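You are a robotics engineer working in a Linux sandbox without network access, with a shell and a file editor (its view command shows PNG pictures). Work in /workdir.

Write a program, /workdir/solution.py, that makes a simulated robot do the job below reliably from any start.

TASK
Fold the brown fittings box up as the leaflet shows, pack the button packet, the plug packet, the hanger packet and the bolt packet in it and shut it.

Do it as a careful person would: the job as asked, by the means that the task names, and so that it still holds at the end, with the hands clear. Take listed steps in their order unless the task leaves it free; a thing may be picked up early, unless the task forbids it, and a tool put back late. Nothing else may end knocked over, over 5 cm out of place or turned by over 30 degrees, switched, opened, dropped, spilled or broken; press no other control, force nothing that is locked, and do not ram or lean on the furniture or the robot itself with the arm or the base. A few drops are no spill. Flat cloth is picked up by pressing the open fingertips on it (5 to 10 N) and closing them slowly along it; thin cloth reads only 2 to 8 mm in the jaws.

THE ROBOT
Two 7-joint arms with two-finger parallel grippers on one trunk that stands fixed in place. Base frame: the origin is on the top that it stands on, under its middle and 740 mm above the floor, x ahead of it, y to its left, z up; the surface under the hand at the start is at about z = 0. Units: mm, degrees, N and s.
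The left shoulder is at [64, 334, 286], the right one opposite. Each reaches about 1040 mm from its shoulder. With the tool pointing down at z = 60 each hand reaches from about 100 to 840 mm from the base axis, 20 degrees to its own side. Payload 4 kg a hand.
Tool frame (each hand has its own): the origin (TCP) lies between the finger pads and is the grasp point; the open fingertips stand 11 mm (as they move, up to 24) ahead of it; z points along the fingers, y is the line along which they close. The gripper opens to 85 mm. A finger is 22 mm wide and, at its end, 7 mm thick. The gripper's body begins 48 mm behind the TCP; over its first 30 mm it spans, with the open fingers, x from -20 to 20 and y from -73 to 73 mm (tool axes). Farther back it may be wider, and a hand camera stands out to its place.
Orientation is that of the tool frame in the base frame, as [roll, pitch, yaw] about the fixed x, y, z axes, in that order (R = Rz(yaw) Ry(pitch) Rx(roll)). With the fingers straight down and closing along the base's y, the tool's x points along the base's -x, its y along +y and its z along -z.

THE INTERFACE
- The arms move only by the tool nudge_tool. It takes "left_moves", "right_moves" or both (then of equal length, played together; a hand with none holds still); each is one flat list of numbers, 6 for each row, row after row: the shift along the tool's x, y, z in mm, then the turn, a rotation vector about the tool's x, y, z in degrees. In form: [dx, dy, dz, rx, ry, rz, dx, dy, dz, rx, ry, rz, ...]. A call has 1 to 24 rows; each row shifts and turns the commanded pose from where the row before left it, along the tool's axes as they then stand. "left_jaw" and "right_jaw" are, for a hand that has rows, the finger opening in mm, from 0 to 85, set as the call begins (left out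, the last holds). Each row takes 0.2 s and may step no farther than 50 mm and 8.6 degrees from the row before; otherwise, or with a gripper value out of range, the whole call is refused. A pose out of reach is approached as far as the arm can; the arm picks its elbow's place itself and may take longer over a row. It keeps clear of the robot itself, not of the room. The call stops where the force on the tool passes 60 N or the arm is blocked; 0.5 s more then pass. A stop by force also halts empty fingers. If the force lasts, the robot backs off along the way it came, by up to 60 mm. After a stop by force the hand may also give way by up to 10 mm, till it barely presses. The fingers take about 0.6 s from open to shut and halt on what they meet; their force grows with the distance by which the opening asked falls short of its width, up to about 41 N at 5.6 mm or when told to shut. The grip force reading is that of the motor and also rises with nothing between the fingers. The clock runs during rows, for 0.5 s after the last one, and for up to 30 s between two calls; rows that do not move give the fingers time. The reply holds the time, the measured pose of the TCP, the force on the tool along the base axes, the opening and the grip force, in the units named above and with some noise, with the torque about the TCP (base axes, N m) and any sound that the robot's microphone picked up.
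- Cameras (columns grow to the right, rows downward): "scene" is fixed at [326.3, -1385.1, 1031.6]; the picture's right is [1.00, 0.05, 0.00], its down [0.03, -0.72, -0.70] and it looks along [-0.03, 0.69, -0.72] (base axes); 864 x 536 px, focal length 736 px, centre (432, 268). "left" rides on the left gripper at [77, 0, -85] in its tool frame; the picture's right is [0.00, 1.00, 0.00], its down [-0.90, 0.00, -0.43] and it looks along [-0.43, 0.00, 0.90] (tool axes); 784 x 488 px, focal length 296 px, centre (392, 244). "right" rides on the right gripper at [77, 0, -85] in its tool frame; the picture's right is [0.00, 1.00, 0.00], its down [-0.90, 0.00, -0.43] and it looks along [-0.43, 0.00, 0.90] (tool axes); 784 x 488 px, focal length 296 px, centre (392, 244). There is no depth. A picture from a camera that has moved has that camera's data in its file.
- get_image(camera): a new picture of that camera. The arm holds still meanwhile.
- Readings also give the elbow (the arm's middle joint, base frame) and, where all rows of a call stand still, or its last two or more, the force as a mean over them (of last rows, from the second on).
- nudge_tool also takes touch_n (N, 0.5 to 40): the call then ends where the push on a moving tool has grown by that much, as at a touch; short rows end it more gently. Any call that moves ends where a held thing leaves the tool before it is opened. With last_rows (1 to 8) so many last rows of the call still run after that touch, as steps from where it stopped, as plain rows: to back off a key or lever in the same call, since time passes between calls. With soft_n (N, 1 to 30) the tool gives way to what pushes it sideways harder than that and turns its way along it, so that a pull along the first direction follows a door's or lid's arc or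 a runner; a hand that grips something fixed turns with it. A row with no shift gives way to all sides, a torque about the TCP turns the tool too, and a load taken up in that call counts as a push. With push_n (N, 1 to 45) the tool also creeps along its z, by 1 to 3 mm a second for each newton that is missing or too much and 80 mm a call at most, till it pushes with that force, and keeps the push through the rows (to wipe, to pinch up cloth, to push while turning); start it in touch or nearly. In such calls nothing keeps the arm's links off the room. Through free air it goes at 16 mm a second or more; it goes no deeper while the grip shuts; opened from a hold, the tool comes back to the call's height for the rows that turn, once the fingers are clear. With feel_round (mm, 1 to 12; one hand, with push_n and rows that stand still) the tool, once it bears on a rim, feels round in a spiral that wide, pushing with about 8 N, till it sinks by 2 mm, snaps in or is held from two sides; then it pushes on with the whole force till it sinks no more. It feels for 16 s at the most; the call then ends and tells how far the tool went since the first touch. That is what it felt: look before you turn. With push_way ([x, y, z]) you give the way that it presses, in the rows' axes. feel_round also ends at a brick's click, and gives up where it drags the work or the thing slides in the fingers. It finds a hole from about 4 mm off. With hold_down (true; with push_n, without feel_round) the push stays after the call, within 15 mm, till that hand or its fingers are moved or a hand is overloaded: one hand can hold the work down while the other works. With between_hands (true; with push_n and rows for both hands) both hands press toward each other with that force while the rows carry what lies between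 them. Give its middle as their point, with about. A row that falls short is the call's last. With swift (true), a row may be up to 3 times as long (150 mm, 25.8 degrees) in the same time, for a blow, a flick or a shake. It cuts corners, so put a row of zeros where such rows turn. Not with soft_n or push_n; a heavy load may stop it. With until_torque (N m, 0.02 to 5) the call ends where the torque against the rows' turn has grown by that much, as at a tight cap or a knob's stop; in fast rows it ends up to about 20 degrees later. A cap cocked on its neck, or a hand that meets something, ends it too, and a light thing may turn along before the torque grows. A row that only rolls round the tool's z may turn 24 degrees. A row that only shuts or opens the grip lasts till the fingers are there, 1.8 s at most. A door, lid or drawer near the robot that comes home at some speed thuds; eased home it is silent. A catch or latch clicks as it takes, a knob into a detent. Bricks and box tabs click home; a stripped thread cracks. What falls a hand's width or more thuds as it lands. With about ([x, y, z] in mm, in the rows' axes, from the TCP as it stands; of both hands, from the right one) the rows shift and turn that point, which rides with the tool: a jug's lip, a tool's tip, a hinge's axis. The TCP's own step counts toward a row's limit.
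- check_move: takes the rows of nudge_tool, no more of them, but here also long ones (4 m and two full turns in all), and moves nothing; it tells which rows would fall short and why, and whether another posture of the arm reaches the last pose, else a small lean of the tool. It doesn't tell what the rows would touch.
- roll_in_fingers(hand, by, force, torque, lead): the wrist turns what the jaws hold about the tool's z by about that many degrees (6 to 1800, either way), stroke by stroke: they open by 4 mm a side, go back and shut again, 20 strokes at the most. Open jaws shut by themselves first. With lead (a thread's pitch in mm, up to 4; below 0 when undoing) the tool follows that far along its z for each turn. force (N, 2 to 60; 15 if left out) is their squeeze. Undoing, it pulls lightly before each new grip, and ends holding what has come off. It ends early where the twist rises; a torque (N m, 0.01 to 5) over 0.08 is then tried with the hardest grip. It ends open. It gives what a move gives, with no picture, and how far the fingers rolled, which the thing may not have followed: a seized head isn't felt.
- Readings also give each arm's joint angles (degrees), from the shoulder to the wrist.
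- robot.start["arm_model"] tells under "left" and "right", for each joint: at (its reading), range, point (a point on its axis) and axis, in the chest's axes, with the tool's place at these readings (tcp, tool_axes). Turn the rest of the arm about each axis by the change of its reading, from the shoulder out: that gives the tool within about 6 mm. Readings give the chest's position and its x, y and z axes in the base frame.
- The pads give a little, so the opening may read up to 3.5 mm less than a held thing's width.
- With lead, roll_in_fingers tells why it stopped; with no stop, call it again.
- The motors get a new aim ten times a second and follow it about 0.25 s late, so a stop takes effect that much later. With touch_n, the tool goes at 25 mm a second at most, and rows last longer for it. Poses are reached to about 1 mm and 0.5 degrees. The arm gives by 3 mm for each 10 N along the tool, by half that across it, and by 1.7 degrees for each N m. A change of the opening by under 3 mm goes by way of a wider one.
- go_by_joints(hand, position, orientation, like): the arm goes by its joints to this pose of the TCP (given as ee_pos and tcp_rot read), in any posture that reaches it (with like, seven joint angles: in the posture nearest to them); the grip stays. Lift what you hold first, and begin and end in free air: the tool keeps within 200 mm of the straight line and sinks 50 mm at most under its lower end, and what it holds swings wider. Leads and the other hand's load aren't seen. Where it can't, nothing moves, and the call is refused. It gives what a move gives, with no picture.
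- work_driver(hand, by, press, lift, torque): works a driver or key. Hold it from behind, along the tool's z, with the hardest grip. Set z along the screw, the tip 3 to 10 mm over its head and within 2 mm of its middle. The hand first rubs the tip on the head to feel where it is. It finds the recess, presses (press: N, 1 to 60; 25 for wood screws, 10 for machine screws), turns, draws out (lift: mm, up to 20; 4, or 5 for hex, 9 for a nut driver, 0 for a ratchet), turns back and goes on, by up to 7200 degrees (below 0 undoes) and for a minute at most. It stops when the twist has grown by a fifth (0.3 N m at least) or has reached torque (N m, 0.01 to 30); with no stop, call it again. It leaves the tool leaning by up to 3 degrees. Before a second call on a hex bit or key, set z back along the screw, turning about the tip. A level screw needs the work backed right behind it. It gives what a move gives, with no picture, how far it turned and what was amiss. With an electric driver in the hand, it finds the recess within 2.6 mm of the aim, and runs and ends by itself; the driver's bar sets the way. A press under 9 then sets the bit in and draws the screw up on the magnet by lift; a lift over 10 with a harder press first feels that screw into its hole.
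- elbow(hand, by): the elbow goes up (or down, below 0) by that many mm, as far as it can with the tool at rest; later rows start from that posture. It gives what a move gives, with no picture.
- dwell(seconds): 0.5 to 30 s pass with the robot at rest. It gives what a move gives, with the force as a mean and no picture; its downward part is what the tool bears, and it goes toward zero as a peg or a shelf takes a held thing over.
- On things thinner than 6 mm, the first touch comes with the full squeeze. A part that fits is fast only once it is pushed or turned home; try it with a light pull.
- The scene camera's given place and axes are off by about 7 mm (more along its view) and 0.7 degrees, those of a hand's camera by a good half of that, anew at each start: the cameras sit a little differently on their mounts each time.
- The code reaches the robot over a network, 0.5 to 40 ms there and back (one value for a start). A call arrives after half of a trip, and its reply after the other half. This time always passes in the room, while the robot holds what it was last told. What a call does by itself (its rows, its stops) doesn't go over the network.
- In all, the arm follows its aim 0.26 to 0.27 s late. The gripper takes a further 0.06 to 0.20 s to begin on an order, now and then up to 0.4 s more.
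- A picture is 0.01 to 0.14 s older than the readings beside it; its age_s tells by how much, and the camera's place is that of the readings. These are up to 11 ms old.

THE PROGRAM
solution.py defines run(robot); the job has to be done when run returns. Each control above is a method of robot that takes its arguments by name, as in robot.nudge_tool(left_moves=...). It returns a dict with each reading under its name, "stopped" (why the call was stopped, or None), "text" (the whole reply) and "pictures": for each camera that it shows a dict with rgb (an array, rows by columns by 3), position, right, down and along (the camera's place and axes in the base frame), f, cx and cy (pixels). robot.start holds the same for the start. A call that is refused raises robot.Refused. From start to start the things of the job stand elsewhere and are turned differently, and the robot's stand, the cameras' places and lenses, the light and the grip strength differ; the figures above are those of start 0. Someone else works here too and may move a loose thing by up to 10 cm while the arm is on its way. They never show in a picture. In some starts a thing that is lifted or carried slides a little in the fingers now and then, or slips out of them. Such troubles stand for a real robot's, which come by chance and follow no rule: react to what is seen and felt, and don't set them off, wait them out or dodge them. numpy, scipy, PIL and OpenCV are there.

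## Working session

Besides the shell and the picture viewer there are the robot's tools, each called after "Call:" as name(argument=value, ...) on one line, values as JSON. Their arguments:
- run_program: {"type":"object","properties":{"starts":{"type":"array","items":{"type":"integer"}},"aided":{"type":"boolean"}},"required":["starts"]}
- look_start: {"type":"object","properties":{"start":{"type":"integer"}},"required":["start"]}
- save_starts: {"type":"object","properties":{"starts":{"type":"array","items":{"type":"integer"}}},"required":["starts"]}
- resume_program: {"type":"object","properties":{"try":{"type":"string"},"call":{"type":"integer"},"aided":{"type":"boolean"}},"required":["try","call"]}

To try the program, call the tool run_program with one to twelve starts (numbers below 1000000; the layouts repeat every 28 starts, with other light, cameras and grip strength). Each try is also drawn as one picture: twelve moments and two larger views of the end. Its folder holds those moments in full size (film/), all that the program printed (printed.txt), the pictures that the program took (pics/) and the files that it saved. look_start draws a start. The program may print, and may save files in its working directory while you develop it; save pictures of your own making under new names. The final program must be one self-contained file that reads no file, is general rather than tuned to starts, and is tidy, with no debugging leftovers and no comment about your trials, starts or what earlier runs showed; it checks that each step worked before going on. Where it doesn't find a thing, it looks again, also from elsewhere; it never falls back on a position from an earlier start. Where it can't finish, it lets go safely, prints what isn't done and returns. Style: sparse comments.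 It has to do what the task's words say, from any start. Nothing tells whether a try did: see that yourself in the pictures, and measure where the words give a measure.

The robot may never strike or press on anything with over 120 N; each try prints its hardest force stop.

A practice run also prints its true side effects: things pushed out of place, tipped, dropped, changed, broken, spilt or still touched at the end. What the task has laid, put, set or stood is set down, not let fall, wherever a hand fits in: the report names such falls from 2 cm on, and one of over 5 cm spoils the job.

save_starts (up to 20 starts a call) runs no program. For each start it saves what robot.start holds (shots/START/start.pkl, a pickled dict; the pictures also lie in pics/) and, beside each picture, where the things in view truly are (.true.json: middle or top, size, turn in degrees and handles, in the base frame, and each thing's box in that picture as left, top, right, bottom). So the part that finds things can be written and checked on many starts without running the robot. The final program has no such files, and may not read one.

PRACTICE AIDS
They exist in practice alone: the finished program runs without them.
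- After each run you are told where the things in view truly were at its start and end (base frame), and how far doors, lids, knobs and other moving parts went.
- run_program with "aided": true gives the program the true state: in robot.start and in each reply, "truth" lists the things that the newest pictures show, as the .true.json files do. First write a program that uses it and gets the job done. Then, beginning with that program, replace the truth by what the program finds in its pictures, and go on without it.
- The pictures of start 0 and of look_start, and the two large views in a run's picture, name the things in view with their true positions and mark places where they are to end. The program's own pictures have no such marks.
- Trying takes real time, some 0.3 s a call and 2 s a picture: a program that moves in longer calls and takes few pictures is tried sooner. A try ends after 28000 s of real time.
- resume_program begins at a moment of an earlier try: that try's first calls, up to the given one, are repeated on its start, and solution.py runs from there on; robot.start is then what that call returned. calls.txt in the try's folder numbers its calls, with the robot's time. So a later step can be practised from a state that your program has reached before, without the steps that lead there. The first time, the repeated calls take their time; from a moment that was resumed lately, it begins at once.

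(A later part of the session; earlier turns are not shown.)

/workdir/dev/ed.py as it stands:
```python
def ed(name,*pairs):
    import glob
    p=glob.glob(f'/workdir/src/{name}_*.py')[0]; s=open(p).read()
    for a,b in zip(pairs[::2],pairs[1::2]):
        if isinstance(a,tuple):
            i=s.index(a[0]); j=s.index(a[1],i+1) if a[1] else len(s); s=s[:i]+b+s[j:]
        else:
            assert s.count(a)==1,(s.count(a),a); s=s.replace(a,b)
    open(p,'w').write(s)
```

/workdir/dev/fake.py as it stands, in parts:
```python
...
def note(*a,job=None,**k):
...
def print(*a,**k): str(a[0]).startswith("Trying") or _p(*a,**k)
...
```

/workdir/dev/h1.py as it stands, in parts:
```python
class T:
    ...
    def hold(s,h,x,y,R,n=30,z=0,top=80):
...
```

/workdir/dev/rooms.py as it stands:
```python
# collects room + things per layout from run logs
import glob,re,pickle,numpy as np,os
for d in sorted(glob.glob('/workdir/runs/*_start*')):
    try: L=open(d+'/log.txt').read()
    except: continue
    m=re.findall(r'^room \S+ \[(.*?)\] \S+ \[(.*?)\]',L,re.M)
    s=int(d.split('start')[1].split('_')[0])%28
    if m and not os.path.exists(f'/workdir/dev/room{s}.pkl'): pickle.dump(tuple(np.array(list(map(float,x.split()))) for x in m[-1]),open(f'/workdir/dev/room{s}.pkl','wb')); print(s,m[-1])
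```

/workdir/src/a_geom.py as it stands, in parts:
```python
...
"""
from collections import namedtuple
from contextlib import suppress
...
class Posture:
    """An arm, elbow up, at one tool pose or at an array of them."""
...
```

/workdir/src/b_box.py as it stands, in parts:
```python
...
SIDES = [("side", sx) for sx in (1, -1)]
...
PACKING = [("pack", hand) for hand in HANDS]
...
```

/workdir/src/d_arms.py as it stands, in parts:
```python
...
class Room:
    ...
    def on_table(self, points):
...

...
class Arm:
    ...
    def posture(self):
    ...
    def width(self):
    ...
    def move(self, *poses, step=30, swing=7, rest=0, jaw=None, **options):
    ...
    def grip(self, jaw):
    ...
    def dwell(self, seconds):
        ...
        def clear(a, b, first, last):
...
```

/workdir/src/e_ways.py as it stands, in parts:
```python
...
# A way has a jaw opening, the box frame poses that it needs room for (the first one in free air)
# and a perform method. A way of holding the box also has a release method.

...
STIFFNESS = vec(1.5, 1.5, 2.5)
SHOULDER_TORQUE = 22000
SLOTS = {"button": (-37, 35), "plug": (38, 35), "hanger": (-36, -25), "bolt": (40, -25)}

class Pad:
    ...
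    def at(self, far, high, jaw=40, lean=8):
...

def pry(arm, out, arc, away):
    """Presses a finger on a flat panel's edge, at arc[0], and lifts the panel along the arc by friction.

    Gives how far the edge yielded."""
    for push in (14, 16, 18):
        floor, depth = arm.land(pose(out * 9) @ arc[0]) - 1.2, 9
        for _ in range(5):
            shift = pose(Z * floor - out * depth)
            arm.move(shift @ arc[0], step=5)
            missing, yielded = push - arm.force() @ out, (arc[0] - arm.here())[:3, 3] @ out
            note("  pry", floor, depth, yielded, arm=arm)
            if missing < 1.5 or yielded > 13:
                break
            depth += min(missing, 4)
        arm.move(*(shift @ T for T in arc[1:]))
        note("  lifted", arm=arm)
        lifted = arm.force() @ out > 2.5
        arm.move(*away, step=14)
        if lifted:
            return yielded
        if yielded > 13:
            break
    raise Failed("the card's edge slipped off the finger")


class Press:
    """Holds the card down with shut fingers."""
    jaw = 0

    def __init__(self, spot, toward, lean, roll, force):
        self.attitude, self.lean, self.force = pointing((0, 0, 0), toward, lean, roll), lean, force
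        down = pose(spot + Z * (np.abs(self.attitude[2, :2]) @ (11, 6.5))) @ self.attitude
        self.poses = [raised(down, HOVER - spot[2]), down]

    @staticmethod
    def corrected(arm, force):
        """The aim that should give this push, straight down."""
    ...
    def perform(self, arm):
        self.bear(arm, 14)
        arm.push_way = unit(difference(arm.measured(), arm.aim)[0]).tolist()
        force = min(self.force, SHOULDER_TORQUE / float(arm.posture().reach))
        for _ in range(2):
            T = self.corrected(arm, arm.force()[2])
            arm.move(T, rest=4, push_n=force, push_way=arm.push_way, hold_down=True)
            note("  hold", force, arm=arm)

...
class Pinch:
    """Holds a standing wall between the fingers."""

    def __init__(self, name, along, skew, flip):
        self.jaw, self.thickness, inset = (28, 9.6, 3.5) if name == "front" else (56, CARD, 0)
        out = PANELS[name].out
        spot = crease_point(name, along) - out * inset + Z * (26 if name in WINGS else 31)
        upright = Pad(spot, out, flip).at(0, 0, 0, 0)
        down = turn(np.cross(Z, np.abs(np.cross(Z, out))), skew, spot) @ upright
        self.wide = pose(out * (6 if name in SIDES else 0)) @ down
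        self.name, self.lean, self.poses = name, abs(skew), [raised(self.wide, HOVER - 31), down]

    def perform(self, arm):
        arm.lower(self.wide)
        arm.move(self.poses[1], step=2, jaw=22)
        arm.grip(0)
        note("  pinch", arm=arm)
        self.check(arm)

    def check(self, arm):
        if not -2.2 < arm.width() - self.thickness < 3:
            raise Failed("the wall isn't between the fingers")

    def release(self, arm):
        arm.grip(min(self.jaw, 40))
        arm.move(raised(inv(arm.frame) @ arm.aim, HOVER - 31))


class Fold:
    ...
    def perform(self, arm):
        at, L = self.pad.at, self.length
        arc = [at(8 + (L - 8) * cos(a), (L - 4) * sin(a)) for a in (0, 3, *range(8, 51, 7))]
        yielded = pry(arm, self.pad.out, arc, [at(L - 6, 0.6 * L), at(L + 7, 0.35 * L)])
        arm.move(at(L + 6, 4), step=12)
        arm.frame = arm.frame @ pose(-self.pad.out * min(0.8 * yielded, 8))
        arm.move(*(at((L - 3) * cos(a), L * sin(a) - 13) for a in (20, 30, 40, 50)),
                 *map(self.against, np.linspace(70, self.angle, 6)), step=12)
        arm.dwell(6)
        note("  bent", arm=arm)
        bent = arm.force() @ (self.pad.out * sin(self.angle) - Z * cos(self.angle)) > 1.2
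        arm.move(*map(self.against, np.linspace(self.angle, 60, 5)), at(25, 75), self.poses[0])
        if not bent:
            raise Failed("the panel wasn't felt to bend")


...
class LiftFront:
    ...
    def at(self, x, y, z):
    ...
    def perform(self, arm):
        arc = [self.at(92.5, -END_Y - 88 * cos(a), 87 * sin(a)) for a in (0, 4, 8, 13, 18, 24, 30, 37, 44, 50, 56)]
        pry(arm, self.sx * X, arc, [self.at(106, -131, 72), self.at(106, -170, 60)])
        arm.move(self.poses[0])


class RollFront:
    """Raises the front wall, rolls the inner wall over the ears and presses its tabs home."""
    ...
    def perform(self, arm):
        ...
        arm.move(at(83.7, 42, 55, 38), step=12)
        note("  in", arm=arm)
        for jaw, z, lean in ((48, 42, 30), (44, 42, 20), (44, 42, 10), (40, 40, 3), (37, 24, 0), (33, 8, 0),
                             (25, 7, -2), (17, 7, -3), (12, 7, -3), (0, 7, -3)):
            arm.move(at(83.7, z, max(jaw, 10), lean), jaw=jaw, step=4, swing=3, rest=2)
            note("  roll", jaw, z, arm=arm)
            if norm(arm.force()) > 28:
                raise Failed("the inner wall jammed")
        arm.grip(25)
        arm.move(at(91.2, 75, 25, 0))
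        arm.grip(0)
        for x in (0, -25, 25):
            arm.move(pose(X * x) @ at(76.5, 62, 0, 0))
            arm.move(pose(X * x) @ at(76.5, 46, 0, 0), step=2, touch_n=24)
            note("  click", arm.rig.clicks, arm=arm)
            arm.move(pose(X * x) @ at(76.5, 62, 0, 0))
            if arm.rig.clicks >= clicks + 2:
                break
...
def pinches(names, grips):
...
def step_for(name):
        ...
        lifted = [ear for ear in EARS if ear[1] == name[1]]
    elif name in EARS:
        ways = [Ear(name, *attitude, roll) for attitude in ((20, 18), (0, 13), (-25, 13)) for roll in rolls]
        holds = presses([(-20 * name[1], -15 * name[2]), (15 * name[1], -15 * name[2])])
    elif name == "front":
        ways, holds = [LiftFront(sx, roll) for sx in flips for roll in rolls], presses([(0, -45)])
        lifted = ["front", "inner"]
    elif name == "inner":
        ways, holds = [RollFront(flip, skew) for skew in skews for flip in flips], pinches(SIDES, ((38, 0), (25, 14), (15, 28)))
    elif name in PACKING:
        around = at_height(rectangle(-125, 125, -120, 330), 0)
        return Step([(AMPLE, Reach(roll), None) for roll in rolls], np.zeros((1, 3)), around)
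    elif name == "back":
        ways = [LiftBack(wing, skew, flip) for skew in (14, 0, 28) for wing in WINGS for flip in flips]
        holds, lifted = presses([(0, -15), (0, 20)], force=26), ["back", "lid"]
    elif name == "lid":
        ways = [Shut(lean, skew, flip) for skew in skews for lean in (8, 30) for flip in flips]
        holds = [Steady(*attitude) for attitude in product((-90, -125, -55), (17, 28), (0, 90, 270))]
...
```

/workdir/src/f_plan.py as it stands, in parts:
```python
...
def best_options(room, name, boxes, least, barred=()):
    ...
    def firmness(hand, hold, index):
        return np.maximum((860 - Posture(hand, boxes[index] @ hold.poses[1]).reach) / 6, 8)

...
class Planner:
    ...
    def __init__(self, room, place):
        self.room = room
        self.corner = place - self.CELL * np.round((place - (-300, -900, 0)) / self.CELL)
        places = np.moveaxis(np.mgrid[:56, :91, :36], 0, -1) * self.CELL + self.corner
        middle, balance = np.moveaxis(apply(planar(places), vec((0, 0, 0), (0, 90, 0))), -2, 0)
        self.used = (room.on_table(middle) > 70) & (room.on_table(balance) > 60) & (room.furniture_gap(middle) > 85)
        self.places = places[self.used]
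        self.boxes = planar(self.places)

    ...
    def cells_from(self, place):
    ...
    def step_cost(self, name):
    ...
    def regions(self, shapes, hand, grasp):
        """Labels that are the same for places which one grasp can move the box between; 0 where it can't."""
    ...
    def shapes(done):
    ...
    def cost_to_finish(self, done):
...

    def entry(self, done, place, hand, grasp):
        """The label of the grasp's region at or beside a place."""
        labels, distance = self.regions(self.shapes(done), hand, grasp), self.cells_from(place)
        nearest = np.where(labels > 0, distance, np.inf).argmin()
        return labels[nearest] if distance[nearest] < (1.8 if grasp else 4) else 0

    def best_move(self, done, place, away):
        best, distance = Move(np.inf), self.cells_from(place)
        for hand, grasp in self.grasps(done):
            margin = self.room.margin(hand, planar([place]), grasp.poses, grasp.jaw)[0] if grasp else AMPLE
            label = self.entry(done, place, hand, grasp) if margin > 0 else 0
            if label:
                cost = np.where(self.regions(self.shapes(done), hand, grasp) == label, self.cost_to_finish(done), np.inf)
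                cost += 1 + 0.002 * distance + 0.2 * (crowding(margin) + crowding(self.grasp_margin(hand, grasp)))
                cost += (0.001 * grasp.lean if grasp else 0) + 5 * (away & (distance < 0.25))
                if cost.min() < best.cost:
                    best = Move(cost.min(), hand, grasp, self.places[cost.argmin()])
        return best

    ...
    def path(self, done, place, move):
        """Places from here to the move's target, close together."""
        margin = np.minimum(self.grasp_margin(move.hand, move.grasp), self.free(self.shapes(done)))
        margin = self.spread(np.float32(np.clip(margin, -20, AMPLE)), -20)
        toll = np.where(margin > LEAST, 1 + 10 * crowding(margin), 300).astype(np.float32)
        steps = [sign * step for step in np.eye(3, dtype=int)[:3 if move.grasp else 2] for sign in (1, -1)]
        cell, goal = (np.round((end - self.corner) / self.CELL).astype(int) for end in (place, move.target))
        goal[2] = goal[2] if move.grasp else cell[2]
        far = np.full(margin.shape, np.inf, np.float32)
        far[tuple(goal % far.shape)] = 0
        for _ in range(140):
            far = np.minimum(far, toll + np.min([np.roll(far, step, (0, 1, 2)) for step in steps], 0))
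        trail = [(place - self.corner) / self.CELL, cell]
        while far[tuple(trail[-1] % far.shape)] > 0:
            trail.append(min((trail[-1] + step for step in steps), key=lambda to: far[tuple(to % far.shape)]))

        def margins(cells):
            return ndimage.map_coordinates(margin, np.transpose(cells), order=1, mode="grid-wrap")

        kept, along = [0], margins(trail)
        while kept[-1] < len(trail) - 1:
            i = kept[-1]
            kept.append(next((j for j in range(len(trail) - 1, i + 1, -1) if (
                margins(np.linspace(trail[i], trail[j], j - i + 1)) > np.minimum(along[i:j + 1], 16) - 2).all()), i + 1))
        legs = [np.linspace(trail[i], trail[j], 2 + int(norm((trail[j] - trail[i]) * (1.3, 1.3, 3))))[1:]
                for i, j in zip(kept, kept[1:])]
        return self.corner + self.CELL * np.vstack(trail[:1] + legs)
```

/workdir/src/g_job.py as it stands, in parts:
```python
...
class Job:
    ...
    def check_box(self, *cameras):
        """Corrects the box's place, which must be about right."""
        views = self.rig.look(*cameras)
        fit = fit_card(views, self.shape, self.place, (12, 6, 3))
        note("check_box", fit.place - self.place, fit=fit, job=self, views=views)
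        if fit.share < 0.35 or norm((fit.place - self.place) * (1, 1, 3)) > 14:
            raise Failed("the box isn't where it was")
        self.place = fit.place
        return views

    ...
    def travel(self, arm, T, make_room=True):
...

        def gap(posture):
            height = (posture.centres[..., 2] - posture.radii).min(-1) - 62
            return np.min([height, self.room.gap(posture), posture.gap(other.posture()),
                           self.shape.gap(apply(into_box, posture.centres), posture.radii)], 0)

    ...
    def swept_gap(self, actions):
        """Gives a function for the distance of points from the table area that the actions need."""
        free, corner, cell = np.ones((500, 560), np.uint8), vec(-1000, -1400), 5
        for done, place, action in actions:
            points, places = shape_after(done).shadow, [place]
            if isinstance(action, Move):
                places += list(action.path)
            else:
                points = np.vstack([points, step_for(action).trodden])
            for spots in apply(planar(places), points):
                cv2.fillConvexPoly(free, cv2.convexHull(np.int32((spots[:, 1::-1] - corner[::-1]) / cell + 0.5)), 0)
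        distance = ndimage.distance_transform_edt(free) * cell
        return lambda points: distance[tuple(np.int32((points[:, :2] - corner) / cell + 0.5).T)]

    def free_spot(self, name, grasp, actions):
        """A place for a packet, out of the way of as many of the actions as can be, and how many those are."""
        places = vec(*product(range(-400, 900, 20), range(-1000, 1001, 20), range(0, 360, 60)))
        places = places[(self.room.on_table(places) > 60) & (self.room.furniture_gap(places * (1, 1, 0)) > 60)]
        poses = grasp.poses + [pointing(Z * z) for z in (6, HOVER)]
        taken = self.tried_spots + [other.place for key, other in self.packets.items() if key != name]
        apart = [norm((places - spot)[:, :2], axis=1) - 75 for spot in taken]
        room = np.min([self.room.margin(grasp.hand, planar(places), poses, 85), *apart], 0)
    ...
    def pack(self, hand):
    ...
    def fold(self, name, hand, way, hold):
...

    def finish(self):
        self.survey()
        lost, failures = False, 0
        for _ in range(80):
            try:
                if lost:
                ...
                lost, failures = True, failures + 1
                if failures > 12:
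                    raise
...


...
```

```bash
cd /workdir && ./lg 060 0 '87,104p;110,123p' 130; ./lg 060 0 '128,150p' 130 | grep -A12 '== front'; ./lg 060 7 '114,130p' 130; ./lg 060 14 '108,121p' 130
```

```text
check_box [1.2 -0.8 0.1] sh 0.62 pic55 ERR [0.5 0.2 0.1]
ear -57 -63 37 e 0 -1 1 F 1 0 1 w 0.2 lfe=132 ls=73 box [-0.5 -0.2 -0.1]
side -100 -50 35 e -1 0 0 F -1 0 1 w 0.2 lfe=77 ls=90 box [-0.5 -0.2 -0.1]
eased 19 14 6 e -1 -3 8 F 0 -1 11 w 0.0 ls=79 box [-0.2 -1.6 -0.0]
== front call 264 t 556.2 cpu 64
with right  hold 16 [4.7 -40] at [296 -356 44]
check_box [-1.6 0.4 0.1] sh 0.50 pic59 ERR [-0.4 1.6 0.2]
bear 0 -45 6 e 0 -3 8 F 1 2 8 w 0.0 box [0.4 -1.6 -0.2]
hold 29.0 0 -45 6 e -1 -4 7 F -1 -4 26 w 0.0 box [0.4 -1.6 -0.2]
hold 29.0 0 -45 6 e -1 -2 7 F 4 4 32 w 0.0 box [0.4 -1.6 -0.2]
check_box [1.4 -0.7 0.0] sh 0.76 pic62 ERR [0.1 0.2 0.2]
pry -1.11 9 3.9 89 -170 1 e 5 -1 1 F 6 -1 0 w 0.2 box [-0.8 -0.9 -1.1]
pry -1.11 13 6.8 86 -171 1 e 6 -1 1 F 7 -1 0 w 0.2 box [-1.5 -0.2 -2.0]
pry -1.11 17 11.1 82 -172 1 e 6 -2 2 F 8 -1 0 w 0.2 box [-2.2 0.5 -2.9]
pry -1.11 21 19.0 74 -171 3 e 2 -2 4 F 2 -1 6 w 0.2 box [-2.9 1.2 -4.2]
lifted 71 -130 71 e 0 1 0 F 0 0 0 w 0.2 box [-2.9 1.2 -4.2]
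FAILED the card's edge slipped off the finger call 289 t 596.0 cpu 64 pry < perform < fold < advance
find_box (([290 -349 41] 0.75 0.75) ([290 -349 41] 0.75 0.75)) sh 0.75 pic65 ERR [-0.6 1.8 0.5]
with right  hold 16 [4.7 -40] at [290 -349 41]
check_box [-0.2 -0.0 -0.0] sh 0.69 pic70 ERR [-0.7 1.9 0.5]
bear 0 -45 6 e -2 -2 7 F 0 1 9 w 0.0 box [0.7 -1.9 -0.5]
hold 29.2 0 -45 6 e -1 -2 7 F -2 2 28 w 0.0 box [0.7 -1.9 -0.5]
hold 29.2 0 -45 6 e 0 -4 7 F -2 0 31 w 0.0 box [0.7 -1.9 -0.5]
check_box [1.2 -1.0 0.0] sh 0.76 pic73 ERR [-0.5 0.4 0.5]
pry -1.21 9 2.76 90 -171 0 e 6 -1 1 F 9 -1 1 w 0.2 box [0.5 -0.4 -0.9]
pry -1.21 13 7.3 85 -172 0 e 6 -2 1 F 11 -2 1 w 0.2 box [-0.9 -0.5 -2.1]
pry -1.21 16.3 10.3 83 -173 0 e 6 -3 1 F 12 -5 -2 w 0.2 box [-1.0 0.9 -3.0]
pry -1.21 18.5 12.3 81 -173 1 e 6 -3 2 F 11 -4 -1 w 0.2 box [-1.0 0.9 -3.9]
pry -1.21 21.0 14.6 78 -173 1 e 6 -3 2 F 12 -5 -1 w 0.2 box [-1.8 1.6 -4.8]
lifted 71 -131 71 e 0 0 0 F 1 0 -1 w 0.2 box [-1.8 1.6 -4.8]
FAILED the card's edge slipped off the finger call 324 t 642.1 cpu 67 pry < perform < fold < advance
find_box (([289 -342 37] 0.73 0.79) ([289 -342 37] 0.73 0.79)) sh 0.79 pic76 ERR [-0.4 0.5 -0.1]

== front call 344 t 673.8 cpu 71
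with right  hold 16 [6.7 -45] at [296 -317 54]
check_box [-0.1 -0.5 0.2] sh 0.65 pic83 ERR [-0.3 -0.1 -0.1]
bear 1 -45 3 e -1 -2 8 F 1 3 10 w 0.3 rs=79 box [0.0 -1.3 -0.4]
hold 30.4 1 -45 3 e -1 -4 8 F 4 0 30 w 0.3 box [0.0 -1.3 -0.4]
hold 30.4 0 -45 3 e -4 -4 8 F -2 -1 30 w 0.3 box [0.0 -1.3 -0.4]
check_box [0.1 -0.3 0.0] sh 0.70 pic86 ERR [-0.3 1.1 0.5]
pry -1.31 9 4.3 -88 -171 0 e -5 -1 1 F -12 -1 3 w 0.2 box [1.9 0.1 1.1]
pry -1.31 11.3 5.9 -87 -171 0 e -5 -2 1 F -12 -2 1 w 0.2 box [1.9 0.1 1.3]
pry -1.31 13.7 8.5 -84 -172 0 e -5 -2 1 F -11 -2 2 w 0.2 box [2.7 0.7 2.2]
pry -1.31 16.7 10.7 -82 -173 0 e -6 -3 1 F -14 -4 1 w 0.2 box [2.7 0.7 3.0]
lifted -82 -133 71 e -6 -3 0 F -14 -3 0 w 0.2 fw=53 iw=4 ls=77 rfe=78 rs=77 wt=5 box [3.3 -0.1 3.4]
eased 6 -44 3 e 1 -3 8 F 3 3 10 w 0.3 fw=20 iw=1 rfe=76 wt=0 box [3.1 -0.3 3.4]
with right  hold 16 [4.7 -40] at [315 -345 49]
check_box [-1.6 0.2 0.3] sh 0.48 pic66 ERR [-1.4 0.2 0.0]
bear 0 -46 6 e -1 -3 8 F 1 0 9 w 0.0 box [0.6 -0.9 -0.0]
hold 29.1 0 -46 5 e -2 -2 7 F 0 1 28 w 0.0 box [0.6 -0.9 -0.0]
hold 29.1 0 -46 5 e -2 -3 7 F 1 0 31 w 0.0 box [0.6 -0.9 -0.0]
check_box [0.3 -1.6 -0.2] sh 0.76 pic69 ERR [-1.7 -0.4 -0.2]
pry -1.01 9 2.13 91 -169 0 e 7 0 1 F 10 -2 2 w 0.0 box [0.2 0.5 -0.7]
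pry -1.01 13 6.4 87 -170 1 e 7 0 1 F 10 -3 0 w 0.0 box [-0.4 1.2 -2.3]
pry -1.01 17 9.7 83 -171 1 e 7 -1 1 F 12 -3 0 w 0.0 box [-1.1 2.0 -3.4]
pry -1.01 19.5 14.0 79 -171 0 e 6 -2 1 F 9 -4 0 w 0.0 box [-0.3 2.6 -4.6]
lifted 79 -131 72 e 6 0 1 F 12 -1 -1 w 0.0 fw=54 iw=4 rfe=78 rs=76 wt=5 box [-1.7 2.8 -5.5]
eased -4 -43 6 e -6 -1 8 F -3 -1 10 w 0.0 fw=21 iw=1 rfe=75 wt=0 box [-1.3 1.4 -5.7]
== inner call 315 t 641.1 cpu 75
with right -18 hold 28 [86 26] at [314 -346 50]
check_box [-2.7 0.7 -5.3] sh 0.65 pic71 ERR [-1.6 -0.9 -0.0]
FAILED the box isn't where it was call 319 t 658.5 cpu 75 check_box < approach < take_hold < fold
find_box (([311 -346 44] 1.24 0.65) ([311 -346 44] 1.24 0.66)) sh 0.66 pic74 ERR [-1.6 -0.9 -0.0]

hold 30.8 1 -46 5 e 1 -2 9 F -4 10 30 w 0.0 box [-0.8 -0.8 -0.3]
hold 30.8 1 -46 5 e 3 -8 9 F 0 -1 30 w 0.0 box [-0.8 -0.8 -0.3]
check_box [-0.3 -0.7 -0.0] sh 0.83 pic62 ERR [0.5 0.1 0.3]
pry -1.31 9 2.26 91 -169 0 e 7 1 1 F 8 1 3 w 0.0 box [-0.5 -0.1 -0.6]
pry -1.31 13 6.0 87 -170 0 e 7 0 1 F 10 2 2 w 0.0 box [-1.4 0.9 -1.4]
pry -1.31 16.7 8.7 84 -171 0 e 8 -1 1 F 11 0 2 w 0.0 box [-2.4 1.0 -2.5]
pry -1.31 19.9 12.2 81 -172 0 e 8 -2 1 F 9 0 1 w 0.0 box [-2.4 1.0 -3.3]
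pry -1.31 23.9 16.7 76 -172 1 e 7 -2 2 F 11 -2 1 w 0.0 box [-2.4 2.0 -4.6]
lifted 77 -132 72 e 8 -1 1 F 12 -1 -1 w 0.0 fw=56 iw=3 lfe=79 ls=77 wt=4 box [-3.4 2.0 -5.7]
eased -5 -41 5 e -1 -4 9 F 0 -3 8 w 0.0 fw=22 iw=1 lfe=77 wt=1 box [-2.6 4.2 -5.4]
== inner call 311 t 625.6 cpu 80
with right -18 hold 28 [86 26] at [232 -321 1.4]
check_box [-1.3 4.7 -5.3] sh 0.82 pic64 ERR [1.1 -0.1 0.1]
FAILED the box isn't where it was call 315 t 630.9 cpu 80 check_box < approach < take_hold < fold
```

```bash
cd /workdir && cat > /tmp/p.py <<'E'
import glob,re,sys,collections
D=collections.defaultdict(list)
for f in sorted(sum((glob.glob(f'/workdir/runs/{r}_*/log.txt') for r in sys.argv[1:]),[])):
    step=None;last=None
    for l in open(f):
        if l.startswith('=='): step=re.sub(r'[^a-z]','',l.split(' call')[0])
        if l.startswith('  hold'): hold=re.search(r' F (\S+) (\S+) (\S+)',l).group(3)
        if l.startswith('  pry'): last=l
        if l.startswith('  lifted'):
            F=lambda l:round((float(re.search(r' F (\S+) (\S+)',l).group(1))**2+float(re.search(r' F (\S+) (\S+)',l).group(2))**2)**.5)
            a=[int(v) for k,v in re.findall(r'(\w+)=(-?\d+)',l) if k in('fw','rs','ls','lf','llw','rlw')]
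            D[step].append((F(last),F(l),max([v for v in a if v<70],default=0)))
for k,v in D.items(): print(k,' '.join(f'{a}>{b}:{c}' for a,b,c in sorted(v) if c<44 or a<11),'n',len(v))
E
python3 /tmp/p.py 057 058; echo; python3 /tmp/p.py 060; ./lg 060 1 '140,162p' 130; ./lg 060 9 '66,72p'
```

```text
side 10>4:57 11>1:5 11>1:8 11>1:11 12>1:5 12>1:16 n 34
front 8>8:52 10>10:52 n 14
wing 4>1:0 8>1:0 8>2:2 9>0:0 9>5:58 10>0:0 10>1:0 10>1:10 10>7:52 11>1:0 11>1:0 11>1:3 11>1:9 11>11:40 12>1:0 n 32
flap  n 10

side  n 24
front 2>0:0 10>10:56 10>12:54 11>0:0 13>1:0 n 14
wing  n 18
flap  n 11
with right 0 hold 28 [86 26] at [300 -508 21]
check_box [-2.2 1.4 0.5] sh 0.58 pic68 ERR [-1.6 0.5 0.3]
pinch 85 16 32 e -1 1 0 F 1 0 2 w 3.2 ls=79 rs=89 box [-1.6 -0.4 -0.3]
check_box [-2.9 -0.6 -0.1] sh 0.60 pic71 ERR [-1.3 0.8 0.3]
up 0 -106 77 e 0 0 -1 F -1 -2 1 w 0.2 fw=76 iw=5 lfe=85 ls=75 rfe=89 wt=6 box [1.3 -0.8 -0.6]
over 0 -52 55 e 0 -2 4 F 0 -4 7 w 0.2 fw=91 iw=9 lfe=104 ls=90 rfe=96 wt=86 box [1.5 2.3 -2.2]
free 0 -196 88 e 0 0 0 F 0 -2 0 w 0.2 fw=51 iw=2 lfe=79 ls=79 rfe=87 wt=48 box [2.2 -1.2 -0.3]
in -1 -59 57 e -1 0 1 F 0 -2 0 w 55.2 fw=90 iw=4 lfe=104 rfe=90 wt=59 box [1.7 0.1 -0.3]
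roll 48 42 -1 -62 53 e -1 -1 1 F 1 -1 4 w 48.4 fw=88 iw=6 ls=83 wt=70 box [2.2 -1.2 -0.3]
roll 44 42 0 -62 48 e 0 1 0 F 0 -2 3 w 45.0 fw=90 iw=9 lfe=106 ls=87 wt=78 box [2.2 -1.2 -0.3]
roll 44 42 0 -62 45 e 0 0 1 F 0 -2 4 w 44.6 lfe=103 ls=90 wt=87 box [2.2 -1.2 -0.3]
roll 40 40 0 -63 41 e 0 0 1 F -2 0 6 w 40.3 iw=14 lfe=97 ls=92 wt=95 box [2.2 -1.2 -0.3]
roll 37 24 1 -65 25 e 1 0 2 F -1 -1 5 w 38.0 iw=35 lfe=90 ls=90 wt=98 box [2.2 -1.2 -0.3]
roll 33 8 0 -67 8 e 0 0 1 F 0 -1 0 w 34.6 iw=54 box [2.2 -1.2 -0.3]
roll 25 7 0 -72 8 e 0 0 2 F 0 -1 4 w 27.6 iw=62 box [2.2 -1.2 -0.3]
roll 17 7 0 -72 8 e 0 2 1 F 1 2 5 w 25.6 iw=72 wt=89 box [1.9 -2.1 -0.3]
roll 12 7 1 -75 9 e 1 2 2 F 2 1 5 w 21.9 iw=86 wt=80 box [1.9 -2.1 0.5]
roll 0 7 0 -77 9 e 0 1 2 F 1 2 6 w 18.2 iw=97 ls=88 wt=73 box [1.9 -2.1 0.5]
click 0 0 -79 57 e 0 -2 11 F -2 1 23 w 0.0 iw=107 wt=70 box [2.2 -1.2 -0.3]
click 0 -24 -78 58 e 0 0 0 F -1 -1 3 w 0.0 box [2.2 -1.2 -0.3]
click 0 25 -77 58 e 0 0 0 F -1 -1 4 w 0.0 box [2.2 -1.2 -0.3]
FAILED the tabs didn't click home call 400 t 812.5 cpu 69 perform < fold < advance < finish
find_box (([295 -508 21] 1.80 0.58) ([295 -508 21] 1.80 0.58)) sh 0.58 pic74 ERR [-1.7 0.5 0.2]

== (ear -1 -1) call 222 t 523.0 cpu 68
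with right  hold 0 [20 15] at [307 -210 128]
check_box [-1.6 -0.5 -0.1] sh 0.33 pic38 ERR [-0.2 0.7 0.1]
FAILED the box isn't where it was call 227 t 532.2 cpu 68 check_box < approach < take_hold < fold
find_box (([307 -208 128] 1.09 0.43) ([307 -208 128] 1.09 0.43)) sh 0.43 pic41 ERR [0.8 -2.1 0.2]
packet button (2.32 [297 582 0.0] (66 40 20))
packet plug (2.10 [419 582 1.5] (64 42 18))
```

```bash
cd /workdir && ./lg 060 1 '168,195p' 130 | grep -v packet; for s in 0 5 6 7 13 14 18 19 21 25; do grep -E 'roll (25|12|0) 7|click [0-9]' runs/060_start$s/log.txt | sed -E 's/.*(roll [0-9]+|click [0-9]).* F (\S+) (\S+) (\S+) w (\S+)(.*) box.*/\1 Fz\4 w\5\6;/' | tr '\n' ' '; echo; done
```

```text
== inner call 412 t 828.9 cpu 72
with right 0 hold 28 [86 26] at [296 -508 21]
check_box [-1.0 -0.7 -0.2] sh 0.61 pic81 ERR [-2.3 0.1 0.2]
pinch 86 16 32 e 0 1 0 F -1 1 0 w 3.1 box [-0.8 0.0 -0.2]
check_box [-1.5 -0.3 0.0] sh 0.58 pic84 ERR [-0.7 0.2 0.2]
up -1 -105 77 e -1 1 -1 F -1 0 1 w 0.0 box [0.7 -0.2 -0.2]
over 0 -49 53 e 0 0 1 F 0 1 3 w 0.0 fw=75 iw=63 wt=54 box [0.7 -0.2 -0.2]
free 0 -197 87 e 0 -1 -1 F -1 2 0 w 0.0 fw=52 iw=59 ls=84 rfe=87 box [0.7 -0.2 -0.2]
in 0 -61 56 e 0 -1 0 F -2 0 1 w 55.8 fw=84 iw=57 rfe=89 wt=49 box [1.0 0.7 -0.5]
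roll 48 42 -1 -62 52 e -1 0 0 F -1 0 -1 w 48.4 fw=86 box [1.0 0.7 -1.0]
roll 44 42 -1 -63 48 e -1 -1 0 F -2 -1 1 w 44.7 box [0.1 1.1 -1.0]
roll 44 42 0 -62 44 e 0 0 0 F -1 -1 1 w 44.7 iw=61 box [1.0 0.7 -1.0]
roll 40 40 0 -64 40 e 0 -1 1 F -1 0 3 w 40.2 iw=74 wt=45 box [1.0 0.7 -1.0]
roll 37 24 0 -65 24 e 0 0 1 F -1 0 5 w 37.7 fw=88 iw=93 box [1.0 0.7 -0.5]
roll 33 8 0 -68 8 e 0 -1 1 F -1 1 1 w 33.4 iw=86 ls=87 wt=66 box [0.7 -0.2 -0.2]
roll 25 7 0 -72 7 e 0 -1 1 F -2 -1 1 w 25.3 iw=94 wt=70 box [1.0 0.7 -0.2]
roll 17 7 0 -75 8 e 0 0 1 F 0 1 0 w 18.7 fw=90 iw=98 wt=73 box [0.7 -0.2 -0.2]
roll 12 7 0 -77 8 e 0 0 1 F 0 3 4 w 15.3 iw=105 wt=69 box [0.3 -1.2 -0.2]
roll 0 7 0 -80 8 e 0 -1 1 F 0 2 3 w 9.8 iw=111 box [0.3 -1.2 -0.2]
HEARD click, click
click 2 1 -77 56 e 1 0 10 F -1 5 21 w 0.0 iw=98 ls=89 wt=82 box [0.7 -0.2 -0.2]
== flap call 459 t 906.8 cpu 74
with left 0 hold 16 [4.7 150] at [293 -509 21]
check_box [0.2 0.1 -0.1] sh 0.76 pic88 ERR [-0.4 0.3 0.1]
bear 0 155 5 e 0 -1 5 F -3 -2 16 w 0.0 box [0.4 -0.3 -0.1]
hold 40 0 155 5 e 2 1 4 F 2 0 40 w 0.0 box [0.4 -0.3 -0.1]
hold 40 0 155 5 e 0 1 4 F -2 -1 39 w 0.0 box [0.4 -0.3 -0.1]
check_box [0.1 0.1 -0.0] sh 0.74 pic91 ERR [-0.3 0.3 0.1]

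roll 25 Fz3 w27.5 iw=62; roll 12 Fz9 w12.3 iw=109 ls=88 wt=69; roll 0 Fz6 w9.5 wt=71; click 2 Fz2 w0.2 iw=96 wt=83; 
roll 25 Fz1 w28.0 iw=63 wt=96; roll 12 Fz3 w12.3 iw=108 wt=69; roll 0 Fz5 w9.9 wt=71; click 2 Fz20 w0.2 iw=97 wt=82; 
roll 25 Fz5 w26.8 iw=64 wt=95; roll 12 Fz8 w15.2 iw=104 ls=88 wt=70; roll 0 Fz6 w9.6 iw=111; click 2 Fz20 w0.1 iw=96 wt=83; 
roll 25 Fz5 w27.3 iw=62 wt=96; roll 12 Fz10 w16.7 iw=99 wt=72; roll 0 Fz8 w9.5 iw=110 wt=70; click 2 Fz24 w0.0 iw=95 wt=84; 
roll 25 Fz3 w27.9 iw=61; roll 12 Fz4 w20.0 iw=92 wt=76; roll 0 Fz6 w9.8 iw=108 ls=88 wt=72; click 2 Fz21 w0.0 iw=98 wt=82; 
roll 25 Fz4 w27.6 iw=63; roll 12 Fz9 w12.3 iw=108 wt=69; roll 0 Fz6 w9.5 iw=111; click 2 Fz1 w0.0 iw=90 wt=90; 
roll 25 Fz1 w27.6 iw=64; roll 12 Fz3 w17.4 iw=99 ls=88 wt=72; roll 0 Fz3 w9.8 iw=110 wt=70; click 2 Fz22 w0.1 iw=95 wt=84; 
roll 25 Fz2 w27.3 iw=63; roll 12 Fz4 w12.0 iw=109 ls=88 wt=69; roll 0 Fz5 w9.5; click 2 Fz20 w0.1 iw=96 wt=83; 
roll 25 Fz2 w27.7 iw=63; roll 12 Fz4 w12.4 iw=109 wt=69; roll 0 Fz4 w9.5 ls=88 wt=71; click 2 Fz20 w0.2 iw=97 wt=82; 
roll 25 Fz2 w27.9 iw=62 wt=96; roll 12 Fz5 w16.0 iw=102 wt=70; roll 0 Fz5 w9.8 iw=111; click 2 Fz19 w0.0 iw=96 wt=83; 
```

```bash
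cd /workdir && ls runs/060_start9/pics | grep png | tail -2; cat crop | head -20; python3 - <<'E'
import cv2,glob,numpy as np
f=sorted(glob.glob('/workdir/runs/060_start9/pics/*.png'))[-2:]
I=[cv2.resize(cv2.imread(x),(640,400)) for x in f]; cv2.imwrite('/workdir/pics/v.png',np.hstack(I))
E
```

```text
298_left.png
299_scene.png
#!/usr/bin/env python3
# crop  file:x0,y0,x1,y1 ...  -> pics/v.png (side by side, height 480)
import sys,glob
from PIL import Image
ims=[]
for a in sys.argv[1:]:
    f,_,b=a.partition(':'); im=Image.open(sorted(glob.glob('/workdir/runs/'+f))[-1]).convert('RGB')
    if b: im=im.crop(tuple(map(int,b.split(','))))
    H=440; ims.append(im.resize((im.width*H//im.height,H),Image.LANCZOS))
rows=[[]]
for im in ims:
    if sum(i.width for i in rows[-1])+im.width>1450: rows.append([])
    rows[-1].append(im)
W=Image.new('RGB',(max(sum(i.width for i in r) for r in rows),H*len(rows)))
for j,r in enumerate(rows):
    x=0
    for im in r: W.paste(im,(x,j*H)); x+=im.width
W.save('/workdir/pics/v.png')
```

View /workdir/pics/v.png

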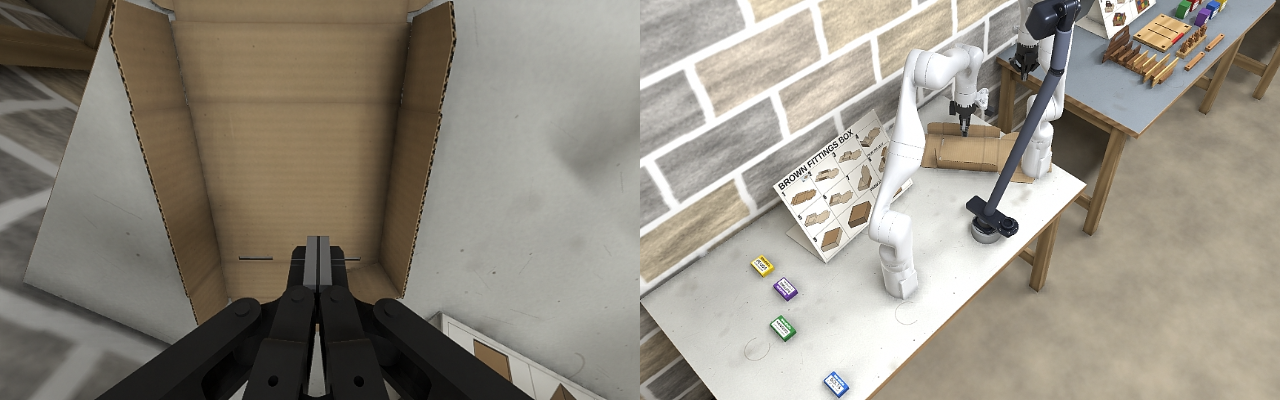

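```bash
cd /workdir && python3 - <<'E'
exec(open('/workdir/dev/ed.py').read())
ed('a',"from collections import namedtuple","from collections import Counter, namedtuple")
ed('e',"SHOULDER_TORQUE = 22000\n","",
"def pry(arm, out, arc, away):","def pry(arm, out, arc, away, force):",
"for push in (14, 16, 18):","for push in (force, force + 2, force + 4):",
"[at(L - 6, 0.6 * L), at(L + 7, 0.35 * L)])","[at(L - 6, 0.6 * L), at(L + 7, 0.35 * L)], 14)",
"[self.at(106, -131, 72), self.at(106, -170, 60)])","[self.at(106, -131, 72), self.at(106, -170, 60)], 10)",
'''    """Holds the card down with shut fingers."""
    jaw = 0
''','''    """Holds the card down with shut fingers."""
    jaw, reach = 0, 860
''',
"force = min(self.force, SHOULDER_TORQUE / float(arm.posture().reach))","force = min(self.force, float(np.interp(arm.posture().reach, (570, 760, self.reach), (40, 28.5, 20))))",
'''    """Holds a standing wall between the fingers."""
''','''    """Holds a standing wall between the fingers."""
    reach = 970
''',
'''        arm.grip(25)
        arm.move(at(91.2''','''        for _ in range(5):
            if arm.width() > 11.5:
                arm.dwell(3)
                arm.grip(24)
                arm.grip(0)
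                note("  pump", arm=arm)
        arm.grip(25)
        arm.move(at(91.2''',
'''        ways, holds = [RollFront(flip, skew) for skew in skews for flip in flips], pinches(SIDES, ((38, 0), (25, 14), (15, 28)))
''','''        ways = [RollFront(flip, skew) for skew in skews for flip in flips]
        holds = pinches(SIDES, ((38, 0), (25, 14), (15, 28)))
''',
"# and a perform method. A way of holding the box also has a release method.","# and a perform method. A way of holding the box also has a release method, and a reach beyond which\n# the arm is too soft for it.")
ed('f',"return np.maximum((860 - Posture(hand, boxes[index] @ hold.poses[1]).reach) / 6, 8)","return (hold.reach - Posture(hand, boxes[index] @ hold.poses[1]).reach) / 6",
"        self.room = room\n","        self.room, self.setbacks = room, Counter()\n",
'''    def entry(self''','''    def discourage(self, action, place):
        """Makes an action that failed here dearer, so that another is soon tried."""
        if isinstance(action, Move):
            self.setbacks[action.hand, action.grasp] += 0.6
        else:
            self.step_cost(action)[self.cells_from(place) < 3] += 0.6
            self.cost_to_finish.cache_clear()

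    def entry(self''',
'''                cost = np.where(self.regions(self.shapes(done), hand, grasp) == label, self.cost_to_finish(done), np.inf)
                cost += 1 + 0.002''','''                region = self.regions(self.shapes(done), hand, grasp) == label
                cost = np.where(region, self.cost_to_finish(done), np.inf) + self.setbacks[hand, grasp]
                cost += 1 + 0.002''',
'''        kept, along = [0], margins(trail)
        while kept[-1] < len(trail) - 1:
            i = kept[-1]
            kept.append(next((j for j in range(len(trail) - 1, i + 1, -1) if (
                margins(np.linspace(trail[i], trail[j], j - i + 1)) > np.minimum(along[i:j + 1], 16) - 2).all()), i + 1))
''','''        def shortcut(i, j):
            straight = margins(np.linspace(trail[i], trail[j], j - i + 1))
            return j == i + 1 or (straight > np.minimum(margins(trail[i:j + 1]), 16) - 2).all()

        kept = [0]
        while kept[-1] < len(trail) - 1:
            kept.append(next(j for j in reversed(range(len(trail))) if shortcut(kept[-1], j)))
''')
ed('g','''        if fit.share < 0.35 or norm((fit.place - self.place) * (1, 1, 3)) > 14:
''','''        change = norm((fit.place - self.place) * (1, 1, 3))
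        if change > 14 or fit.share < 0.2 + change / 70:
''',
('''        if isinstance(action, Move):
            (self.carry''','    def finish'),'''        try:
            if isinstance(action, Move):
                (self.carry if action.grasp else self.drag)(action)
                self.barred.clear()
            elif action in PACKING:
                self.pack(action[1])
            else:
                self.fold(action, *choices[action])
                self.done |= {action}
        except Failed as failure:
            self.planner.discourage(action, self.place)
            if isinstance(failure, NoWay) and not isinstance(action, Move):
                self.barred.add(choices[action])
            raise

''',"failures > 12","failures > 24","range(80)","range(100)",
'''            return np.min([height, self.room.gap(posture), posture.gap(other.posture()),
''','''            over_table = self.room.on_table(posture.T[..., :3, 3]) + (-20 if loaded else np.inf)
            return np.min([height, over_table, self.room.gap(posture), posture.gap(other.posture()),
''','''
        def gap(posture):
''','''        loaded = arm.width() > arm.jaw + 10

        def gap(posture):
''')
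E
python3 dev/rooms.py >/dev/null; ./build fails=7; ./fk 0 1 5 6 7 8 11 12 13 16 18 19 20 21 25 9 23 24
```

```text
2097 lines
0 [ 217. -437.   53.] P(pl r 700,-420 22) s+L15 P(bo r 640,-600 22) [r>277,-417,93] s-R19 e-+R17 [l>297,-357,43] e+-R17 e--R22 e++L13 frR16 P(bu r 620,-500 22) inR20 flL14 [r>217,-277,-137] w+R14 w-R12 baR22 P(ha r 620,-720 22) [r>397,-417,-177] paR19 liR20 | jumps 59 61s
1 [ 261. -428.   51.] P(bo r 680,-580 22) s+L9 P(pl r 680,-460 22) [r>301,-428,51] s-R16 P(bu r 680,-340 22) e+-R16 e--R16 e++L22 P(ha r 660,-220 22) [r>321,-408,-139] e-+R18 frL17 [r>301,-508,21] inR19 flL22 [r>501,-448,81] w+L21 w-R15 [r>401,-408,-169] baR12 paR20 liR22 | jumps 63 61s
5 [ 260. -448.   32.] P(bu r 740,-380 22) P(bo r 240,0 22) s+R6 P(pl r 300,100 22) !!the right arm found no way (travel<travel<shift_packet<sp<park)!! P(pl r 160,80 22) P(ha r 220,180 22) [r>300,-408,-118] s-L21 e--L22 e-+R15 e++R19 [r>300,-368,42] e+-R21 frR14 inR20 flL21 [r>180,-468,-48] w+R19 w-L21 baL14 [r>400,-408,-178] paR20 liR21 | jumps 84 63s
6 [ 241. -414.   30.] P(bu r 720,-340 22) P(ha r 240,80 22) s+R6 P(pl r 260,200 22) P(bo r 120,120 22) [r>341,-414,-140] s-R17 e--L22 e-+R16 [r>241,-354,10] e+-R22 e++L21 frR19 inR20 w+R17 w-L19 [r>341,-334,50] flL22 baL22 [r>401,-414,-180] paR21 liR20 | jumps 92 58s
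7 [ 237. -405.   70.] P(bu r 520,-640 22) P(ha r 620,-700 18) s+L21 [l>197,-145,170] s-R21 e-+R22 [r>317,-345,50] e+-R21 e--R22 e++L22 frR17 inR20 w+L12 flL21 [r>237,-25,-180] w-R19 baR22 paR20 liR20 | jumps 65 58s
8 [ 227. -448.   38.] P(pl r 640,-480 22) P(bo r 480,-780 22) [d>227,-408,38] s+L19 P(ha r 680,-600 22) [r>327,-388,88] s-R21 e+-L22 e--R21 e++L22 e-+R17 frR14 [r>347,-428,38] inR22 flL22 [r>227,-508,-42] w+R19 w-L21 [r>407,-348,178] baR20 paR22 liR22 | jumps 64 72s
9 [ 48. 144.  -3.] P(bu l 300,580 22) P(pl l 420,580 22) s+R6 P(ha l 200,660 22) P(bo l -40,660 22) [l>308,-216,127] s-R19 e+-L20 e--R22 e++L20 e-+R22 frR21 [l>208,-156,-83] inR9 w+R20 [l>208,-56,-143] w-R21 flR22 baR22 paL22 liR17 | jumps 143 62s
11 [ 304. -366.   30.] P(pl r 720,-360 22) P(bu r 660,-280 21) s+R11 P(ha r 620,-740 22) P(bo r 740,-460 22) [r>284,-406,-100] s-L21 e-+L21 e++R20 [r>304,-366,40] e+-R20 e--R22 frR14 inR20 w+L12 [r>204,-206,-150] w-R20 flR22 baR22 [r>424,-386,-180] paR22 liR22 | jumps 64 59s
12 [ 239. -396.   56.] P(pl r 700,-440 22) s+L19 [l>259,-416,76] s-R21 e+-L19 e--R20 P(bu r 740,-340 22) P(ha r 200,20 22) P(bo r 280,100 22) !!the right arm found no way (travel<travel<shift_packet<sp<park)!! P(bo r -200,-100 22) [r>299,-396,-144] e++R20 e-+R21 frL19 [r>359,-516,36] inR11 w+L18 [r>179,-196,-154] w-R20 flR22 baR22 [r>379,-456,-174] paR16 liR16 | jumps 89 54s
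13 [ 267. -236.   66.] P(pl r 700,-360 21) s+L16 P(bu r 720,-480 22) P(ha r 220,60 22) P(bo r 280,160 22) [r>287,-396,-104] s-L21 e--L22 e-+L21 e++R22 [r>267,-376,16] e+-R22 frR14 inR14 w+L9 w-L16 flL13 [r>407,-336,176] baR21 paR22 liR22 | jumps 71 66s
16 [ 247. -395.   58.] P(bo r 660,-540 22) s+L20 P(pl r 680,-420 22) P(ha r 720,-320 22) [r>307,-415,58] s-R18 e--R18 e+-R14 e++L22 [r>287,-415,-152] e-+R18 frL21 [r>327,-495,28] inR20 flL17 [r>227,-275,-142] w+R13 w-R12 baR22 P(bu r 660,-660 22) [r>407,-415,-172] paR22 liR20 | jumps 73 65s
18 [ 244. -444.   22.] P(bo r 500,-800 22) s+R6 P(ha r 740,-360 22) [r>304,-404,-98] s-L21 e--L22 e-+L22 e++R20 [r>324,-324,52] e+-R21 frR20 inR20 w+L12 flL21 [r>404,-344,132] w-R12 baR19 paR14 liR12 | jumps 56 63s
19 [ 267. -402.   81.] P(bu r 640,-660 22) s+L21 s-R21 e+-L21 e--R22 P(pl r 720,-480 22) P(bo r 300,0 22) [r>307,-382,-149] e++R19 e-+R21 frL21 [r>367,-482,41] inR20 w+L18 [r>187,-202,-149] w-R20 flR22 baR22 [r>407,-442,-179] paR22 liR16 | jumps 66 57s
20 [ 138. -178.   31.] P(bu r 680,-320 22) P(ha r 620,-220 22) P(bo r -200,-100 22) P(pl r -280,-20 19) [d>238,-398,31] s+L18 [r>318,-398,61] s-R20 e+-R16 e--R19 e++L22 [r>278,-378,-149] e-+R22 frL22 [r>318,-498,21] inR20 flL22 [r>498,-398,91] w+L21 w-R18 [r>398,-358,-169] baR19 paR15 liR22 | jumps 115 65s
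21 [ 263. -340.   54.] P(bo r 380,-660 22) s+L19 P(pl r 720,-440 22) [l>343,-360,94] s-R21 e+-L19 e--R22 e++L22 e-+R22 frR18 P(bu r 540,-720 22) P(ha r 640,-700 22) [r>443,-440,44] inR20 w+L21 flL22 [r>403,-340,124] w-R16 baR19 paR14 liR9 | jumps 60 65s
23 [ 88. 160.  -9.] P(pl l 400,440 22) P(ha l 340,540 21) [d>128,140,-9] s+L21 P(bu l 520,460 22) P(bo l 240,620 22) [r>328,-260,101] s-R19 e--R22 e++L22 [l>368,-340,91] e+-L22 e-+R22 frR18 [r>208,100,171] inL16 w+L19 [l>228,-160,-139] w-R20 flR16 baR22 paL22 liR20 | jumps 123 64s
24 [ 69. 176.   1.] P(pl l 380,480 21) P(bo l 300,580 20) s+R12 P(bu l 520,460 22) P(ha l 200,640 21) [l>289,-284,131] s-R20 e+-L22 e-+R22 [l>289,-204,-109] e--L22 e++R22 frL22 inL8 w+R19 [l>229,-144,-139] w-R20 flR22 baR22 paL22 liR13 | jumps 111 53s
25 [ 312. -389.   62.] P(bu r 660,-380 22) s+L21 s-R19 e+-R15 e--R21 e++L22 P(pl r 720,-280 22) P(ha r 720,-480 22) P(bo r 140,100 22) [r>352,-389,-138] e-+R19 frL21 [r>372,-469,42] inR20 w+L18 [r>192,-209,-148] w-R20 flR22 baR22 [r>412,-389,172] paR22 liR22 | jumps 73 65s
```

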